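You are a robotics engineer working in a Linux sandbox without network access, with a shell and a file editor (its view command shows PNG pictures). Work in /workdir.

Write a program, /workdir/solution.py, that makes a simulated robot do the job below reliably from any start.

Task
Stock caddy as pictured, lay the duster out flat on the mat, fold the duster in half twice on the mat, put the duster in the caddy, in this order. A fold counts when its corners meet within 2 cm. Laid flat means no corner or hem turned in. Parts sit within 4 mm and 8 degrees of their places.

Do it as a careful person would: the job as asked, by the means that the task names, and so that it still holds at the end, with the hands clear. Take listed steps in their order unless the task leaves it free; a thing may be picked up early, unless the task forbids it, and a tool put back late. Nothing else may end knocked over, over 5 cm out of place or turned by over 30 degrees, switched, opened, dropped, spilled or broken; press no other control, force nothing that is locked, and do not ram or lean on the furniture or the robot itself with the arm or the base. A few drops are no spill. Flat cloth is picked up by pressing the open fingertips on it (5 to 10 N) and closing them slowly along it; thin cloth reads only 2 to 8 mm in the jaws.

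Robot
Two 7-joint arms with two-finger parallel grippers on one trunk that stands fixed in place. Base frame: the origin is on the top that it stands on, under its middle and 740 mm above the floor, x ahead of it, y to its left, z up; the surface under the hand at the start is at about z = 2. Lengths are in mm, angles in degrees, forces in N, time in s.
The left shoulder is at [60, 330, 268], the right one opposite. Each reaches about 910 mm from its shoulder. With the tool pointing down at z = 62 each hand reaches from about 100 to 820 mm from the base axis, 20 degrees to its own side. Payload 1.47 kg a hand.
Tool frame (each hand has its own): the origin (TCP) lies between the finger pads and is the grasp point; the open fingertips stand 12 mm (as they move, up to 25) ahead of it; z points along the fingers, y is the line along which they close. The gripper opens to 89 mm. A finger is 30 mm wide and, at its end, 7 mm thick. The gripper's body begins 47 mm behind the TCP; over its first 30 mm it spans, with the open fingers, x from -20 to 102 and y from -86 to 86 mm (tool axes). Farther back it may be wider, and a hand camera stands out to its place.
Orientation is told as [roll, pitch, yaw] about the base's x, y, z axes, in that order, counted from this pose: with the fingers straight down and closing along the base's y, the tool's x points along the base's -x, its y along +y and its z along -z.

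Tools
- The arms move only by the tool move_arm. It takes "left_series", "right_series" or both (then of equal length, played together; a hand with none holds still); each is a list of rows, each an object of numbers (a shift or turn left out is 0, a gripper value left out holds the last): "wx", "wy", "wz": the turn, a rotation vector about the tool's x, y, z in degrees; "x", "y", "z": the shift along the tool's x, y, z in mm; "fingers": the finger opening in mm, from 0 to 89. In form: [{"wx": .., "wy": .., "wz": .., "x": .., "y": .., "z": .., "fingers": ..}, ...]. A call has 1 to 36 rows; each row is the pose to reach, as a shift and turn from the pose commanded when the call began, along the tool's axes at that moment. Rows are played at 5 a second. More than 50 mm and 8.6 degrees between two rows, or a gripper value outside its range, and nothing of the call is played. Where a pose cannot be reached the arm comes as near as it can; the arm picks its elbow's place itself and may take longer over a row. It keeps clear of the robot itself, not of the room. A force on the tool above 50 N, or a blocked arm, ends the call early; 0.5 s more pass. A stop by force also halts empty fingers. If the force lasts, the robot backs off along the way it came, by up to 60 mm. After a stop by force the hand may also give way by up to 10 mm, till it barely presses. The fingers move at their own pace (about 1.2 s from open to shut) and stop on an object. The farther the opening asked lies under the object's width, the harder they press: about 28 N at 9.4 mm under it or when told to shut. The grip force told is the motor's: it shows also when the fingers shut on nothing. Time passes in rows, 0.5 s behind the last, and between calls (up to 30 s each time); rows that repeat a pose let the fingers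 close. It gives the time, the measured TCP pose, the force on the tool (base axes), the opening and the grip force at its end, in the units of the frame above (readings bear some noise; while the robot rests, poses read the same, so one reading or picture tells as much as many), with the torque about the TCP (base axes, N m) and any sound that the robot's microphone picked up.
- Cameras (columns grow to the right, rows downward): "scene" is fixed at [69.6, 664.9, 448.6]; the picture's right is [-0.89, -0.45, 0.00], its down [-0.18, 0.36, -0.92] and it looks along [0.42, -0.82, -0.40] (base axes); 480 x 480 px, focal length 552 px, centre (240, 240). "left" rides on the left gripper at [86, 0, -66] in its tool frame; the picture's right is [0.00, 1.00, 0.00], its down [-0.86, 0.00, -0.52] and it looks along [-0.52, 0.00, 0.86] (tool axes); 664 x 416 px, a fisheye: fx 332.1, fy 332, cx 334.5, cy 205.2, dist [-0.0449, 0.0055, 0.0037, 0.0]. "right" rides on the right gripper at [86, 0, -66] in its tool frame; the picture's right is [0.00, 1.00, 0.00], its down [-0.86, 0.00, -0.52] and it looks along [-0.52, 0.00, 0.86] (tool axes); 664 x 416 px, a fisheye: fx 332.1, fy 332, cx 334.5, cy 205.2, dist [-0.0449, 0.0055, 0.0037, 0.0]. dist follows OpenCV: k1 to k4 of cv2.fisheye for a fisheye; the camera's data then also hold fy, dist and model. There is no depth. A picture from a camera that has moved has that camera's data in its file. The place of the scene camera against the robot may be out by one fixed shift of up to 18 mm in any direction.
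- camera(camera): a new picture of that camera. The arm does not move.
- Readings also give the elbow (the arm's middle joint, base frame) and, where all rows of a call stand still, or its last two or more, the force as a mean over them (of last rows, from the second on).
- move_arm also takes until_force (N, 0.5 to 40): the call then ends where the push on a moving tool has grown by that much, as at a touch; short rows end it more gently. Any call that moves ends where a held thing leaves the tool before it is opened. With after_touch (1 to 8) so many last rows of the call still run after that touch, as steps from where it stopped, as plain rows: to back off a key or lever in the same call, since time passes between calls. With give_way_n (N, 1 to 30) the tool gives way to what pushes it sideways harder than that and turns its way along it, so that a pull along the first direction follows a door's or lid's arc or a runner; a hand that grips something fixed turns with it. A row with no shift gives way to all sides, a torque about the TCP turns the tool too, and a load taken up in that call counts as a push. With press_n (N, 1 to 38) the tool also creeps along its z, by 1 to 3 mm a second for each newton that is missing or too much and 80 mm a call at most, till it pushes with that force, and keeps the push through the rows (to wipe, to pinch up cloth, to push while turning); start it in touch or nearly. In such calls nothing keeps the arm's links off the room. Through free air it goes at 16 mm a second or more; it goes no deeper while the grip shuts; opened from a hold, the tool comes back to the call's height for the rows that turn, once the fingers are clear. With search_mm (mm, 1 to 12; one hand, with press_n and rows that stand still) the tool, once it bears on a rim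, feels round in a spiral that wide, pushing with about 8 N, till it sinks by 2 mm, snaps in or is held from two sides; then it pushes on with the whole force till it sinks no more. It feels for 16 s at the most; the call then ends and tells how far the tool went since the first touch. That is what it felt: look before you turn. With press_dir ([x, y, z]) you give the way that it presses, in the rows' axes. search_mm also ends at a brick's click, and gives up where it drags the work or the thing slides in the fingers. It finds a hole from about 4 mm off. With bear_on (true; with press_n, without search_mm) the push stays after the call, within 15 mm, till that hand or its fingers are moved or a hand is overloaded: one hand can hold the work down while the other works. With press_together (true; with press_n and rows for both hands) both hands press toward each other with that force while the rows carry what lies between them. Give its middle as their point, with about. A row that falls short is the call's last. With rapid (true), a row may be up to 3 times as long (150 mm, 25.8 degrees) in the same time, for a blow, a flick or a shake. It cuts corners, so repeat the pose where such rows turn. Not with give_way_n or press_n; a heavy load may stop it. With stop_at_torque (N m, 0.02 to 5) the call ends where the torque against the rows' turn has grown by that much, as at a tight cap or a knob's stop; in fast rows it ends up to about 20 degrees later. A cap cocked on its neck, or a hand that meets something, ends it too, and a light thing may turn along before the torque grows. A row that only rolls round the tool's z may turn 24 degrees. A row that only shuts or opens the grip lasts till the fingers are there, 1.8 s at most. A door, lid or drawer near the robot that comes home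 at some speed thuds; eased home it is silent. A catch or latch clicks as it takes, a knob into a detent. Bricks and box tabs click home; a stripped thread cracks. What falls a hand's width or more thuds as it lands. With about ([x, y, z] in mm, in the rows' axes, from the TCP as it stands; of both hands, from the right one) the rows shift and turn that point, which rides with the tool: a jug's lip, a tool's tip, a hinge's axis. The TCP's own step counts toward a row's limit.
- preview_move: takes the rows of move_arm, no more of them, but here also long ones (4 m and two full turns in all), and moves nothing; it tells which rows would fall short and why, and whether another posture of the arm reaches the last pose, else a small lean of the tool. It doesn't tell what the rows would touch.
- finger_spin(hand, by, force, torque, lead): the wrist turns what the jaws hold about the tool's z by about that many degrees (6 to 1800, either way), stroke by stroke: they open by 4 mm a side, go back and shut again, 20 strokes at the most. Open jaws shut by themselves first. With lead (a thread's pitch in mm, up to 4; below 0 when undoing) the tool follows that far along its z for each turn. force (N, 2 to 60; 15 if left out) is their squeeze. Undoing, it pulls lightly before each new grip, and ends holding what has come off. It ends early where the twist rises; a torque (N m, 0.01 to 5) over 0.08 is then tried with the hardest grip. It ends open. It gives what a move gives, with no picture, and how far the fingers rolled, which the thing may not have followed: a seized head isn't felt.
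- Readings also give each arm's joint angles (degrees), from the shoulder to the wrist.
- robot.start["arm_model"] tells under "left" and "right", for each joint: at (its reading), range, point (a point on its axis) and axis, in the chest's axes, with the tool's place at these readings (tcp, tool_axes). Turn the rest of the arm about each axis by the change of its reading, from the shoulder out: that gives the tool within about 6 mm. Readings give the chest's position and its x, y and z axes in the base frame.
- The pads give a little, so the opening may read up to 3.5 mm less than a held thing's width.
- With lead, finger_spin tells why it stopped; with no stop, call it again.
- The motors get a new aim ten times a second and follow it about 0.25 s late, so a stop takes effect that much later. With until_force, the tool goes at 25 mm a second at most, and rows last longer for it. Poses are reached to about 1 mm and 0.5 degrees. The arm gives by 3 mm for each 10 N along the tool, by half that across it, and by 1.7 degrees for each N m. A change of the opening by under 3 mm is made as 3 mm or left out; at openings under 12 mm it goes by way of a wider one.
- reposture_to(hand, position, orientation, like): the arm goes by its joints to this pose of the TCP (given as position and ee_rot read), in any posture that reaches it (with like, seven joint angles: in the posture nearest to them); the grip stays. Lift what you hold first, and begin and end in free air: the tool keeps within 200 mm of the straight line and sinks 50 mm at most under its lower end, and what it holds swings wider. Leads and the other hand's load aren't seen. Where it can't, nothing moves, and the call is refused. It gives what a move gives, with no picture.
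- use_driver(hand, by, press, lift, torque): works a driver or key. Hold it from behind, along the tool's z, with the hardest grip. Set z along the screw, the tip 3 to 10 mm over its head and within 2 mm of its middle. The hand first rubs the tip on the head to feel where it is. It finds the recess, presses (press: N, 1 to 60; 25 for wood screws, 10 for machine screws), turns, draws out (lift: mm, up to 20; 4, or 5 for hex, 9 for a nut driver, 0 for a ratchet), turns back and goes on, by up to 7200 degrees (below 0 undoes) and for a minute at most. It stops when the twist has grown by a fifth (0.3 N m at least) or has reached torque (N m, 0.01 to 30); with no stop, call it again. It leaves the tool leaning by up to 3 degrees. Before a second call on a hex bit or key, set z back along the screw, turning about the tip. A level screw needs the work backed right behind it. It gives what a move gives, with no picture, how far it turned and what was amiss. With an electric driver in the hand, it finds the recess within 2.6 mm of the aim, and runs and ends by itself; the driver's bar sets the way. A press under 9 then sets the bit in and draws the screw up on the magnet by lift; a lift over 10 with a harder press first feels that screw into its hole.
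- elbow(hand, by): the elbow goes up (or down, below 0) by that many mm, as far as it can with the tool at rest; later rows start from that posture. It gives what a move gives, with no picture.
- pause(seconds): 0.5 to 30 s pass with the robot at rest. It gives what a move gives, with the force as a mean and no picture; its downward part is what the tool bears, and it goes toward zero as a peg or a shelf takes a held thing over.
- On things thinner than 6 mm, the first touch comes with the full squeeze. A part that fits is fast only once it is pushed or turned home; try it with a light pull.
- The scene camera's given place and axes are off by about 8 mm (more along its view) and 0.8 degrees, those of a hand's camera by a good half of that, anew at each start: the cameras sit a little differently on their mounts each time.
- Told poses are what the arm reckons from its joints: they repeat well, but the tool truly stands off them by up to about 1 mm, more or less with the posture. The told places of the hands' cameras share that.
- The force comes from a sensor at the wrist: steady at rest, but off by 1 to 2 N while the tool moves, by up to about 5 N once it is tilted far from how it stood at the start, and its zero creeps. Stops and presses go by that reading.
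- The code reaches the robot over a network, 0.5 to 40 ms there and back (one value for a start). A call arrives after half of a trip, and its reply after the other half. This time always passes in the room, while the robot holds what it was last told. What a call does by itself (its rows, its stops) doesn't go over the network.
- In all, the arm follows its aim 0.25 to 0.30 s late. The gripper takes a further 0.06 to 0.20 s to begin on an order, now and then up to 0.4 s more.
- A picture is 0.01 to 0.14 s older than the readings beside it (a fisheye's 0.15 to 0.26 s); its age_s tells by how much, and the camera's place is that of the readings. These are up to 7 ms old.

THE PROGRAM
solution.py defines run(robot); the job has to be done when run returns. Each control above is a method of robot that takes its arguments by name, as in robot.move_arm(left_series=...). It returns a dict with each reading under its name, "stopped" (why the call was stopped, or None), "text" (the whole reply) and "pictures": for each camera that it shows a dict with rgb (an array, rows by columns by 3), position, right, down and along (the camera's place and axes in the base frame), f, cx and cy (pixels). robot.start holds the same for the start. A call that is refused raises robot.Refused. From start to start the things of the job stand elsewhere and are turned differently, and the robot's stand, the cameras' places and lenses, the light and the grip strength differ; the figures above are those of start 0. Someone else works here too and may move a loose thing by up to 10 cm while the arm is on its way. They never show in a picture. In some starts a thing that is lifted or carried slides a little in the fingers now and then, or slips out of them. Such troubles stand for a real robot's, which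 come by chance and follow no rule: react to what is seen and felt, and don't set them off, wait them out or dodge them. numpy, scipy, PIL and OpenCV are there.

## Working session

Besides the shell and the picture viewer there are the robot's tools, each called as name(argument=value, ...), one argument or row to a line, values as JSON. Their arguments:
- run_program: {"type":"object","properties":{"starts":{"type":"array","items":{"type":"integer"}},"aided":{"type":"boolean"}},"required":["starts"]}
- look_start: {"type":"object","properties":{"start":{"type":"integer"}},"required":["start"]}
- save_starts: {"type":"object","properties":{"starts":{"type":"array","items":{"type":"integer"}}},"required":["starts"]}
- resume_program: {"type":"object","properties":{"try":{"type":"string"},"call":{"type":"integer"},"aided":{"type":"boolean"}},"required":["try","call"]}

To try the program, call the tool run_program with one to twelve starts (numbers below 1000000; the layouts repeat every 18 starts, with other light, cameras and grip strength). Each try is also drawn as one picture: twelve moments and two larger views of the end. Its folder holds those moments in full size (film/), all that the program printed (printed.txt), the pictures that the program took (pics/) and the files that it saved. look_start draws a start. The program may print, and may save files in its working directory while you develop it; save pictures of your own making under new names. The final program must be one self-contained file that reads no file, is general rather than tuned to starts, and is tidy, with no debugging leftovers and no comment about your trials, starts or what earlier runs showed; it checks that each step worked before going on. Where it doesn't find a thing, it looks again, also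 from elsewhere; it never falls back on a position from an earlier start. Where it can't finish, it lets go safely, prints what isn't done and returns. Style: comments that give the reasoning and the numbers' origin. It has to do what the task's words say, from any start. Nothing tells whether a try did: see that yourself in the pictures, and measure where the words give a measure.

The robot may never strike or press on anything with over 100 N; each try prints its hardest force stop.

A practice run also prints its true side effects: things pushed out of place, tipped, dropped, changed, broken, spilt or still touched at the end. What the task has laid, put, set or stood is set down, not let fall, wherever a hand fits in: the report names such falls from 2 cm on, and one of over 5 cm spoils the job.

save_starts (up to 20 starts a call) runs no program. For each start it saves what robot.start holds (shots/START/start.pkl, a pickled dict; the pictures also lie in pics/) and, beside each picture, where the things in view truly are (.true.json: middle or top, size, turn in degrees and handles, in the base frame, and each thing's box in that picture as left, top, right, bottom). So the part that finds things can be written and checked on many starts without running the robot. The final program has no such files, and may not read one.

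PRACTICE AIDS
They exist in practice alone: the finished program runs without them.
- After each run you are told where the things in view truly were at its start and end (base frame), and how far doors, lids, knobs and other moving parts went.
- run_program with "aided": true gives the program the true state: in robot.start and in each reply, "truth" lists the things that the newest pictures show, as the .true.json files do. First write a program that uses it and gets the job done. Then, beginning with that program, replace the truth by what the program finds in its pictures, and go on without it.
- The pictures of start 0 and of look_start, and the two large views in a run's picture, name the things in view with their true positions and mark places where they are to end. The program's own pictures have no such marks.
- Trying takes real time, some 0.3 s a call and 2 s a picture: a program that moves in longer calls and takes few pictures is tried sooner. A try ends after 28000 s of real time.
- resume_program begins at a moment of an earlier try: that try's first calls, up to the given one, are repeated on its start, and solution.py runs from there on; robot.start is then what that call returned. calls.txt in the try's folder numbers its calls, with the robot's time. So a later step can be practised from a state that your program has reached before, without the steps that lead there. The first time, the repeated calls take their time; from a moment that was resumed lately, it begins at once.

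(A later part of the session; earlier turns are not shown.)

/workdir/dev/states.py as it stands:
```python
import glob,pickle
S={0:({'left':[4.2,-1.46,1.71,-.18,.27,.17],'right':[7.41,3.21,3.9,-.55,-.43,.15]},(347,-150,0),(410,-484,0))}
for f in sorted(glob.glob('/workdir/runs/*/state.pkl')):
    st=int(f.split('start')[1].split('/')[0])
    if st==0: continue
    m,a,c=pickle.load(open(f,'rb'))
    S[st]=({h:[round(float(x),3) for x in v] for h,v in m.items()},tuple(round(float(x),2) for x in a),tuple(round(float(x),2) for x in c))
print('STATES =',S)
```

```bash
cd /workdir && cp -r dev dev_bak89 2>/dev/null; mv dev_bak89 /tmp/bak89; sed -n 1,110p dev/p2_view.py; grep -n 'travel(\|\.move(' dev/p[0-9]_*.py dev/q[0-9]_*.py | grep -n step
```

```text
# ---------------------------------------------------------------------------------------------
# Pictures
# ---------------------------------------------------------------------------------------------

class View:
    """A picture from a hand's fisheye camera.

    `mount` is how that camera sits off its told place: a shift and a turn in its own axes.
    The array is shared by all views of the hand, so a calibration corrects earlier views too.
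    """

    def __init__(self, picture, mount, opening=OPEN):
        self.data = picture
        self.mount = mount
        self.told_axes = Rotation.from_matrix(
            np.column_stack([picture[k] for k in ("right", "down", "along")])).as_matrix()
        self.rgb = self.balanced(picture["rgb"])
        self.hue, self.sat, self.val = cv2.split(
            cv2.cvtColor(cv2.GaussianBlur(self.rgb, (0, 0), 0.8), cv2.COLOR_RGB2HSV))
        self.usable = self.usable_pixels(opening)

    @staticmethod
    def balanced(rgb):
        """Take out cast and exposure: the table, the largest pale area, becomes a grey of 0.7."""
        rgb = rgb.astype(np.float32)
        sample = cv2.blur(rgb, (5, 5))[::4, ::4].reshape(-1, 3)
        sample = sample[sample.max(1) > 0.55 * np.percentile(sample.max(1), 95)]
        spread = np.ptp(sample, axis=1) / sample.max(1)
        pale = sample[spread <= max(0.22, np.percentile(spread, 5))]
        spread = np.ptp(pale, axis=1) / pale.max(1)
        return rgb * (0.7 / np.median(pale[spread <= np.percentile(spread, 60)], axis=0)).astype(np.float32)

    def usable_pixels(self, opening):
        """All but the dark rim of the lens and the hand's own fingers."""
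        rows, columns = self.val.shape
        v, u = np.mgrid[:rows, :columns]
        usable = (np.hypot(u - self.data["cx"], v - self.data["cy"]) < 1.02 * self.data["f"]).astype(np.uint8)
        to_camera = turn([0.0, CAMERA_TILT, 0.0]).T @ turn([0.0, 0.0, 90.0])
        for side in (-1, 1):
            # The finger, and behind it its linkage, as boxes 3 mm larger than life.
            tip = tip_reach(opening)
            for out, front, back in ((13, tip + 3, tip - 45), (45, tip - 32, -60)):
                box = np.array([[x, side * (opening / 2 + y), z] for x in (-18, 0, 18)
                                for y in (-4, out) for z in (front, back)])
                outline = self.pixels((box - CAMERA_AT) @ to_camera - self.mount[:3])
                cv2.fillConvexPoly(usable, cv2.convexHull(outline.astype(np.int32)), 0)
        usable[-12:] = 0
        return usable > 0

    @property
    def axes(self):
        return self.told_axes @ turn(self.mount[3:])

    @property
    def position(self):
        return self.data["position"] + self.told_axes @ self.mount[:3]

    def bend(self, angle):
        """OpenCV's fisheye model: the picture's radius, in focal lengths, for a ray's angle."""
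        return angle * np.polyval([*self.data["dist"][::-1], 1.0], angle ** 2)

    def pixels(self, local):
        side = np.hypot(local[..., 0], local[..., 1]) + 1e-9
        scale = self.bend(np.minimum(np.arctan2(side, local[..., 2]), 1.5)) / side
        return (local[..., :2] * scale[..., None] * [self.data["f"], self.data["fy"]]
                + [self.data["cx"], self.data["cy"]])

    def project(self, points):
        return self.pixels((np.asarray(points, float) - self.position) @ self.axes)

    def rays(self, pixels):
        flat = (np.asarray(pixels, float) - [self.data["cx"], self.data["cy"]]) / [self.data["f"], self.data["fy"]]
        angles = np.linspace(0, 1.5, 600)
        angle = np.interp(np.linalg.norm(flat, axis=-1), self.bend(angles), angles)[..., None]
        return np.concatenate([unit(flat) * np.sin(angle), np.cos(angle)], -1) @ self.axes.T

    def on_level(self, pixels, z):
        """Where the pixels' rays meet the level plane at height z."""
        rays, eye = self.rays(pixels), self.position
        return eye[:2] + rays[..., :2] * ((eye[2] - z) / np.maximum(-rays[..., 2], 1e-3))[..., None]

    def sample(self, image, points):
        """The image's values at points in space; 0 outside it."""
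        pixels = self.project(points).astype(np.float32)
        grid = pixels.reshape(-1, pixels.shape[-2], 2)
        values = cv2.remap(np.asarray(image, np.float32), grid, None, cv2.INTER_LINEAR)
        return values.reshape(pixels.shape[:-1] + np.shape(image)[2:])

    def sees(self, points):
        return self.sample(self.usable, points) > 0.99

    def colour(self, hue, sat=(0.0, 1.0), val=(0.0, 9.0)):
        """The mask of the pixels within these ranges; a range of hues may run past 360."""
        return (((self.hue - hue[0]) % 360 <= hue[1] - hue[0]) & (self.sat >= sat[0]) & (self.sat <= sat[1])
                & (self.val >= val[0]) & (self.val <= val[1]) & self.usable)

    def edges(self, image, points, outward, reach):
        """Where `image` rises most steeply within `reach` of each point, going outward.

        Gives those places, and the rise over two pixels there (0 where it can't be seen).
        """
        pixel = dist(self.position, points.mean(0)) / self.data["f"]
        steps = np.arange(-reach - 2 * pixel, reach + 2.1 * pixel, pixel / 2)
        lines = points[:, None] + steps[:, None] * outward[:, None]
        slope = 4 * ndimage.gaussian_filter1d(self.sample(image, lines), 2.0, axis=1, order=1, mode="nearest")
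        best = 3 + slope[:, 3:-3].argmax(1)
        before, peak, after = (slope[np.arange(len(best)), best + k] for k in (-1, 0, 1))
        fine = np.clip(0.5 * (before - after) / np.minimum(before - 2 * peak + after, -1e-9), -1, 1)
        found = points + (steps[best] + fine * pixel / 2)[:, None] * outward
        return found, np.where(self.sees(lines).all(1) & (peak >= before) & (peak >= after), peak, 0.0)
8:dev/p6_stock.py:159:        self.bench.move(hand, above, above.position[2], step=35.0)
```

```bash
cd /workdir && wc -l dev/p*.py dev/q*.py && cat dev/mk.sh dev/d5.py dev/final.sh && cat dev/q1*.py dev/q2*.py
```

```text
    65 dev/p0_head.py
   255 dev/p1_motion.py
   159 dev/p2_view.py
   147 dev/p3_fix.py
   173 dev/p4_items.py
   180 dev/p5_bench.py
   356 dev/p6_stock.py
   129 dev/p7_sheet.py
   247 dev/p8_hands.py
   259 dev/p9_lay.py
   115 dev/q0_flat.py
   270 dev/q1_fold.py
    28 dev/q2_run.py
  2383 total
#!/bin/sh
# development build: all parts, the logging helpers and a driver
cd /workdir; python3 dev/states.py > /tmp/states.py; cat dev/p[0-9]_*.py dev/q[0-9]_*.py dev/dbg.py /tmp/states.py "$@" > solution.py 2>/dev/null; python3 -m py_compile solution.py && date
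AGAIN=True
CAP=4500
#!/bin/sh
# the tidy build; $1 = output
cd /workdir; cat dev/p[0-9]_*.py dev/q[0-9]_*.py | grep -v '#DBG$' | python3 -c "
import sys,re; s=sys.stdin.read(); s=re.sub(r'\n{4,}','\n\n\n',s); s=re.sub(r'([^\n])\n\n(# -{20})',r'\1\n\n\n\2',s); sys.stdout.write(s.rstrip()+'\n')" > $1; python3 dev/names.py $1; wc -l $1
# ---------------------------------------------------------------------------------------------
# Folding the duster and putting it away
# ---------------------------------------------------------------------------------------------

PATIENCE = 5000.0   # seconds; opening and folding the duster takes about 800, so this allows for several goes
HALF = SIDE / 2
PACK_Z = 8.0        # the height of the folded duster's outline
FOUR_LAYERS = 3.8   # its thickness, as the jaws read it
LET_GO = 22.0       # fingers that open no wider than this don't push the layers about
FINGER_END = 7.0
# The first fold's crease is the spine. To take it, the inner fingertip pins all layers, and the outer one sweeps in.
# Near its ends the first fold's pinch leaves one strip standing, and the second fold takes no more than that.
END_PINCH, END_PIN, END_INSET = 38.0, 29.0, 20.0
# The two spines of the finished pack are gathered up together, by a little more than two strips.
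PACK_PINCH, PACK_PIN = 47.0, 38.0
PACK_AXLE = 90.0    # led sideways over the mat, the pack turns about a point this far behind the fingers
OVER_RIM = ((-95, 20), (-45, 62), (55, 62), (105, 33), (145, 15))  # (way past the tray's rim, fingertips' height)
# The second fold's arc: (angle round the spine's middle, height, lean outward, share of the lean backward).
SWING = ((12, 35, 5, 0), (35, 60, 10, 0.67), (55, 60, 10, 1), (72, 55, 10, 1), (90, 50, 10, 1), (110, 48, 10, 1),
         (130, 48, 10, 1), (145, 48, 10, 1))
# Its end: (distance inside the spine, height). Any lower, the fingertips would drag the half that stays.
LANDING = ((31, 45), (19, 28), (9, 14))


def pinned(pin, yaw, spine, opening, drop):
    """The pose that has the inner fingertip on a point, and the outer one `drop` lower, toward `spine`."""
    pose = Pose(pin, yaw, lean_toward(-spine, min(np.degrees(np.arcsin(drop / (opening + FINGER_END))), 13.0)))
    outward = pose.axes[:, 1] * np.sign(pose.axes[:2, 1] @ spine)
    return pose.moved(opening / 2 * outward - tip_reach(opening) * pose.axes[:, 2])


class Folder(Flattener):
    """Folds the duster and lays it in the caddy's tray."""

    def __init__(self, bench):
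        super().__init__(bench)
        self.longer_end = None  # after the first fold: toward the end at which the lower layer sticks out

    def fold_plans(self, sheet):
        """Ways to lift the line between the near half and the far one, and lay it down as the pack's far edge."""
        mat = self.bench.mat
        ends = (sheet.quad[[0, 1]] + sheet.quad[[3, 2]]) / 2
        line, forward, hang = ends[1] - ends[0], bearing(mat.angle), HALF - STRIP

        def stations(inset, twists, place, drag, lean):
            pair = Pair(ends.mean(0), heading(line), np.linalg.norm(line) - 2 * inset, 0, twists)
            laid = pair._replace(middle=mat.world(place), heading=wrap(mat.angle + 90, pair.heading))
            # The hands glide as the hems touch, which sweeps those back, and then draw the layers straight.
            path = ((hang + drag + 10, hang + 27), (hang + drag, hang - 1), (hang + drag / 5, hang - 16),
                    (drag / 3 + 18, 24), (8, 12), (0, 9))
            # They end upright, which leaves their pleats standing for the second fold.
            return [pair.touching(), pair.at(hang + 20), *(
                laid.at(MAT_Z + z, -to_go * forward, lean_toward(-forward, lean * (to_go > 0))) for to_go, z in path)]

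        # The nearer and the farther left the pack lies, the gentler is its way to the caddy.
        for inset, twists, x, drag, lean in product((18, 30, 42), twist_choices(), (65, 85, 105, 125), (60, 40, 20),
                                                    (TRAIL_LEAN, 10)):
            plan = partial(stations, inset, twists, (x, 24), drag, lean)
            yield lean / 20 + drag / 40 - inset / 24 - x / 60, plan, plan

    def fold_once(self, sheet):
        """Lifted along its middle line, the duster hangs corner to corner; so it is laid down again."""
        plan = self.best(self.fold_plans(sheet), WIDE_PINCH)
        if not plan:
            raise Trouble("there is no room to fold the duster")
        stations = plan()
        # The cloth is never quite square. Its far half ends up below, shifted toward the longer diagonal's end.
        # In doubt it is taken to be the right end, which leaves the pack better placed for the way to the caddy.
        skew = dist(*sheet.quad[[1, 3]]) - dist(*sheet.quad[[0, 2]])
        self.longer_end = np.array([0.0, 1.0 if skew > 7 else -1.0])
        log('skew %.1f'%skew)  #DBG
        log('FOLD',plan.args,self.longer_end,[{h[0]:(p.position.astype(int).tolist(),int(p.yaw)) for h,p in st.items()} for st in (stations[0],stations[-1])])  #DBG
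        self.pinch(stations[0], WIDE_PINCH)
        if not all(1.4 < self.arms.opening(hand) < 3.6 for hand in HANDS):  # one clean pleat reads 2 to 3 mm
            self.release(HANDS, WIDE_PINCH)
            raise Trouble("the middle line could not be pinched up")
        self.carry(stations[1:3], step=18.0)
        self.arms.call("pause", seconds=2.0)
        pw(self.arms,'hung')  #DBG
        self.carry(stations[3:], step=15.0)
        self.arms.set_fingers(HANDS, LET_GO)
        self.rise(HANDS)
        self.tail = -bearing(self.bench.mat.angle)
        return middle_of(stations[-1]) + 55 * self.tail

    def spine_of(self, sheet):
        """The direction in which the spine faces, and its middle."""
        spine = bearing(wrap(sheet.box.angle, heading(-self.tail), 90.0))
        centre = sheet.box.world((0, 0))
        return spine, centre + ((sheet.outline - centre) @ spine).max() * spine

    def let_go(self):
        self.arms.set_fingers(["right"], LET_GO)
        self.rise(["right"])
        pw(self.arms,'let go')  #DBG

    def swing_plans(self, sheet):
        """Ways to lead one end of the spine round its middle to the other end.

        The hand passes over the pack's open side, low enough for the half that stays to lie still, and turns
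        half round, so that the half it leads rolls over. Only the spine holds both layers, hence this way.
        """
        spine, middle = self.spine_of(sheet)
        radius = np.hypot(HALF - END_INSET, END_PIN - 9)

        def stations(end, side, trail):
            along = end * leftward(spine)
            # With this lean the inner finger bears the push and the outer one reaches below the spine's top.
            grip = touching(middle + (HALF - END_INSET) * along + (END_PINCH / 2 - END_PIN) * spine,
                            heading(spine) + 90 * side, lean_toward(-spine, 2.0))
            poses = [grip := self.arms.unwound("right", grip)]
            for angle, z, outward_lean, share in SWING:
                ray = bearing(heading(along) + end * angle)
                poses.append(tips_at(middle + np.sqrt(radius ** 2 - z ** 2) * ray, z,
                                     grip.yaw + end * np.interp(angle, (10, 160), (0, 180)),
                                     lean_toward(ray, outward_lean) + lean_toward(-end * leftward(ray), share * trail)))
            for inside, z in LANDING:
                poses.append(tips_at(middle - np.sqrt((radius + 3) ** 2 - z ** 2) * along - inside * spine, z,
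                                     grip.yaw + end * 180, lean_toward(-spine, TRAIL_LEAN)))
            return [{"right": pose} for pose in poses]

        # The lower layer goes round the outside of the new fold, which uses up what it has to spare at its end.
        for end, side, trail in product((1, -1), (1, -1), (15, 5)):
            plan = partial(stations, end, side, trail)
            yield 2 * end * leftward(spine) @ self.longer_end + trail / 20, plan, plan

    def take_end(self, grip, spine):
        self.approach(grip, END_PINCH, ())
        inner = -np.sign(grip["right"].axes[:2, 1] @ spine)
        openings = [END_PINCH, END_PINCH, *np.linspace(END_PINCH, 13, 9), 13]
        self.arms.press({"right": finger_rows(END_PINCH, openings, inner)}, PIN_FORCE)
        self.shut(grip)
        if not self.holds("right", FIRM_PLEAT):
            self.let_go()
            raise Trouble("the fingers missed the spine")

    def fold_again(self, sheet):
        plan = self.best(self.swing_plans(sheet), END_PINCH)
        if not plan:
            raise Trouble("there is no room to fold the duster again")
        stations, (spine, middle) = plan(), self.spine_of(sheet)
        log('SWING',plan.args,[{h[0]:(p.position.astype(int).tolist(),int(p.yaw)) for h,p in st.items()} for st in (stations[0],stations[-1])])  #DBG
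        self.take_end(stations[0], spine)
        self.carry(stations[1:-3], step=14.0)
        self.carry(stations[-3:], step=6.0)
        self.let_go()
        return (middle + middle_of(stations[-1]) - HALF * spine) / 2

    def stow_plans(self, sheet):
        """Ways to take the pack by its spine and lead it like a trailer: round, over the rim and along the tray.

        It is never lifted off, since a hanging pack drapes and its corners come apart.
        """
        spine, middle = self.spine_of(sheet)
        edge = ((sheet.outline - middle) @ spine)[np.abs((sheet.outline - middle) @ leftward(spine)) < 15].max()
        pin, caddy, rim = middle + (edge - PACK_PIN) * spine, self.bench.caddy, TRAY_SIZE[1] / 2
        courses = np.linspace(heading(spine), wrap(caddy.angle - 90, heading(spine)), 10)

        def stations(side, steer, slant, lane, tilt):
            grip = pinned(at_height(pin, MAT_Z + FOUR_LAYERS), courses[0] + 90 * side, spine, PACK_PINCH, FOUR_LAYERS)
            way = [(pin + 10 * spine, courses[0])]
            for before, course in zip(courses, courses[1:]):
                step = np.radians(abs(course - before)) * PACK_AXLE / np.sin(np.radians(steer))
                way.append((way[-1][0] + step * bearing((before + course) / 2 + np.sign(course - before) * steer), course))
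            # It then slants into its lane, and ends with the spine 14 mm short of the far wall.
            x, y = caddy.local(way[-1][0]) - TRAY_MIDDLE
            for gone in np.linspace(0, y + rim - 14 - PACK_PIN, 2 + int(abs(y + rim) // 14))[1:]:
                shift = np.clip(lane - x, *(sense * gone * np.tan(np.radians(slant)) for sense in (-1, 1)))
                way.append((caddy.world(TRAY_MIDDLE + (x + shift, y - gone)), courses[-1]))
            poses = [grip := self.arms.unwound("right", grip)]
            for point, course in way:
                z = np.interp(rim - caddy.local(point)[1], *np.transpose(OVER_RIM))
                lean = lean_toward(-bearing(course), 15.0) + lean_toward(-leftward(bearing(course)), tilt * (z > 19))
                poses.append(self.arms.drawn_out("right", tips_at(point, z, grip.yaw + course - courses[0], lean)))
            return [{"right": pose} for pose in poses]

        def checked(plan):
            """The stations, if the pack's side gets past the items and ends within the tray."""
            sides = np.array([station["right"].position[:2] + (HALF / 2 + 2) * bearing(caddy.angle) for station in plan()])
            fits = caddy.local(sides[-5])[0] - TRAY_MIDDLE[0] < TRAY_SIZE[0] / 2 - 5
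            return plan() if fits and self.bench.caddy_room(at_height(sides, CADDY_TOP + 20)) > 0 else None

        for side, steer, slant, lane, tilt in product((1, -1), (60, 68, 78, 88), (25, 35, 45, 60), (0, -10, 10), (0, 8)):
            plan = partial(stations, side, steer, slant, lane, tilt)
            yield -abs(steer - 66) / 15 - slant / 15 - abs(lane) / 30 - tilt / 8, partial(checked, plan), plan

    def take_pack(self, grip, spine):
        """The hand leans more as it closes: were the outer fingertip to rise, it would ride over the lower spine."""
        arms = self.arms
        self.level(self.approach(grip, PACK_PINCH, ()), PACK_PINCH)
        now = arms.aim["right"]
        outward = now.axes[:, 1] * np.sign(now.axes[:2, 1] @ spine)
        pin = now.position - PACK_PINCH / 2 * outward + tip_reach(PACK_PINCH) * now.axes[:, 2]
        drop = np.clip(-outward[2] * (PACK_PINCH + FINGER_END), FOUR_LAYERS - 0.3, FOUR_LAYERS + 0.4) - 0.3
        openings = [PACK_PINCH, PACK_PINCH, *np.arange(PACK_PINCH, 11, -3), 6, 0, 0, 0]
        rows = [arms.rows("right", [pinned(pin - 0.01 * k * UP, now.yaw, spine, opening, drop)], opening)[0]
                for k, opening in enumerate(openings)]
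        arms.press({"right": rows}, PINCH_FORCE)
        show(arms,'right','gathered T %s'%arms.torque('right')); arms.robot.camera(camera='right')  #DBG
        arms.follow({"right": [arms.aim["right"].moved(UP * z) for z in (2, 4, 6)]}, fingers=0)
        pw(arms,'spine drop %.1f'%(-outward[2] * (PACK_PINCH + FINGER_END)))  #DBG
        if not self.holds("right", FOUR_LAYERS - 0.5):
            self.let_go()
            raise Trouble("the fingers missed one of the pack's spines")

    def stow(self, sheet):
        """Take the folded duster by its spine and lay it in the caddy's tray."""
        arms = self.arms
        self.bench.park("left")
        self.bench.relocate_caddy()
        plan = self.best(self.stow_plans(sheet), 0.0)
        if not plan:
            raise Trouble("there is no room to lay the duster in the caddy")
        stations = plan()
        log('STOW',plan.args,[{h[0]:(p.position.astype(int).tolist(),int(p.yaw)) for h,p in st.items()} for st in (stations[0],stations[10],stations[-1])])  #DBG
        spine = self.spine_of(sheet)[0]
        self.take_pack(stations[0], spine)
        try:
            self.carry(stations[1:11], step=10.0)
            pw(arms,'turned'); arms.robot.camera(camera='right')  #DBG
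            self.carry(stations[11:], step=14.0)
        finally:  # should it slip out on the way, the pack has turned as far as the hand
            self.tail = -bearing(heading(spine) + arms.aim["right"].yaw - stations[0]["right"].yaw)
        self.let_go()
        arms.go("right", arms.aim["right"].at_z(190.0))
        return self.bench.caddy.world(TRAY_MIDDLE)

    def in_tray(self, sheet):
        return (np.abs(self.bench.caddy.local(sheet.outline) - TRAY_MIDDLE) < TRAY_SIZE / 2 + 2).all()

    def is_pack(self, sheet, folds):
        """Whether the duster shows neatly folded so often.

        Corners 20 mm apart make the pack about 8 mm too wide, or leave a twentieth of the rectangle round it empty.
        In the tray the pleat by which it was led takes up some more.
        """
        spare, fill = np.sort(sheet.size) - (HALF, SIDE / folds), sheet.share * SIDE ** 2 / np.prod(sheet.size)
        most, least_fill = (10.0, 0.94) if self.in_tray(sheet) else (8.0, 0.955)
        log('  PACK',folds,spare.round(),round(fill,3),sheet.blunt.round(),spread(self.arms))  #DBG
        return -10 < spare.min() and spare.max() < most and fill > least_fill

    def put_away(self, middle):
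        """Lay the duster flat, fold it twice and stow it, looking after each step.

        A step gives about where the duster then lies. What is no neat pack on the way is opened again, and so is
        one that a step fails on three times running.
        """
        folds = mishaps = 0
        folds = getattr(self,'start_folds',0)  #DBG
        while self.arms.reading["t"] < PATIENCE:
            try:
                sheet = self.look(middle, (330.0, 280.0)[folds - 1], PACK_Z) if folds else self.smooth(self.look(middle))
                middle, good = sheet.middle, self.is_pack(sheet, folds) if folds else sheet.is_flat()
                if getattr(self,'start_folds',0): self.start_folds=good=0  #DBG
                if good and folds == 2 and self.in_tray(sheet):
                    return
                if good and self.on_mat(sheet.outline) and mishaps < 3:
                    middle, folds = (self.fold_once, self.fold_again, self.stow)[folds](sheet), min(folds + 1, 2)
                else:
                    if folds: log('REDO')  #DBG
                    middle, folds = self.unfold(sheet) if folds and sheet.share < 0.7 else self.open_further(sheet), 0
                mishaps = 0
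            except Trouble as why:
                print(f"Trying again: {why}")
                log('TROUBLE',why)  #DBG
                mishaps += 1
                self.set_down()
        raise Trouble("it would not " + ("stay folded" if folds else "lie flat on the mat"))


# ---------------------------------------------------------------------------------------------
# The job
# ---------------------------------------------------------------------------------------------

def run(robot):
    bench = Bench(robot)
    to_do = ["stocking the caddy", "folding the duster and putting it in the caddy"]
    try:
        views = bench.survey()
        log('t',bench.arms.reading['t'],bench.mat,bench.caddy,bench.leaflet)  #DBG
        pickle.dump((bench.mounts,tuple(bench.mat),tuple(bench.caddy)),open('state.pkl','wb'))  #DBG
        Stocker(bench, views).stock()
        to_do.pop(0)
        bench.relocate_leaflet()
        log('STOCKED',bench.arms.reading['t'],bench.leaflet)  #DBG
        middle = find_duster(views[0])
        Folder(bench).put_away(bench.mat.world((0, 350)) if middle is None else middle)
        log('DONE',bench.arms.reading['t'])  #DBG
        again(bench)  #DBG
        to_do.pop(0)
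    except Trouble as why:
        print(f"Giving up: {why}")
        log('GIVEUP',why)  #DBG
    finally:
        if to_do:
            print("Not done: " + "; ".join(to_do))
        bench.withdraw()
```

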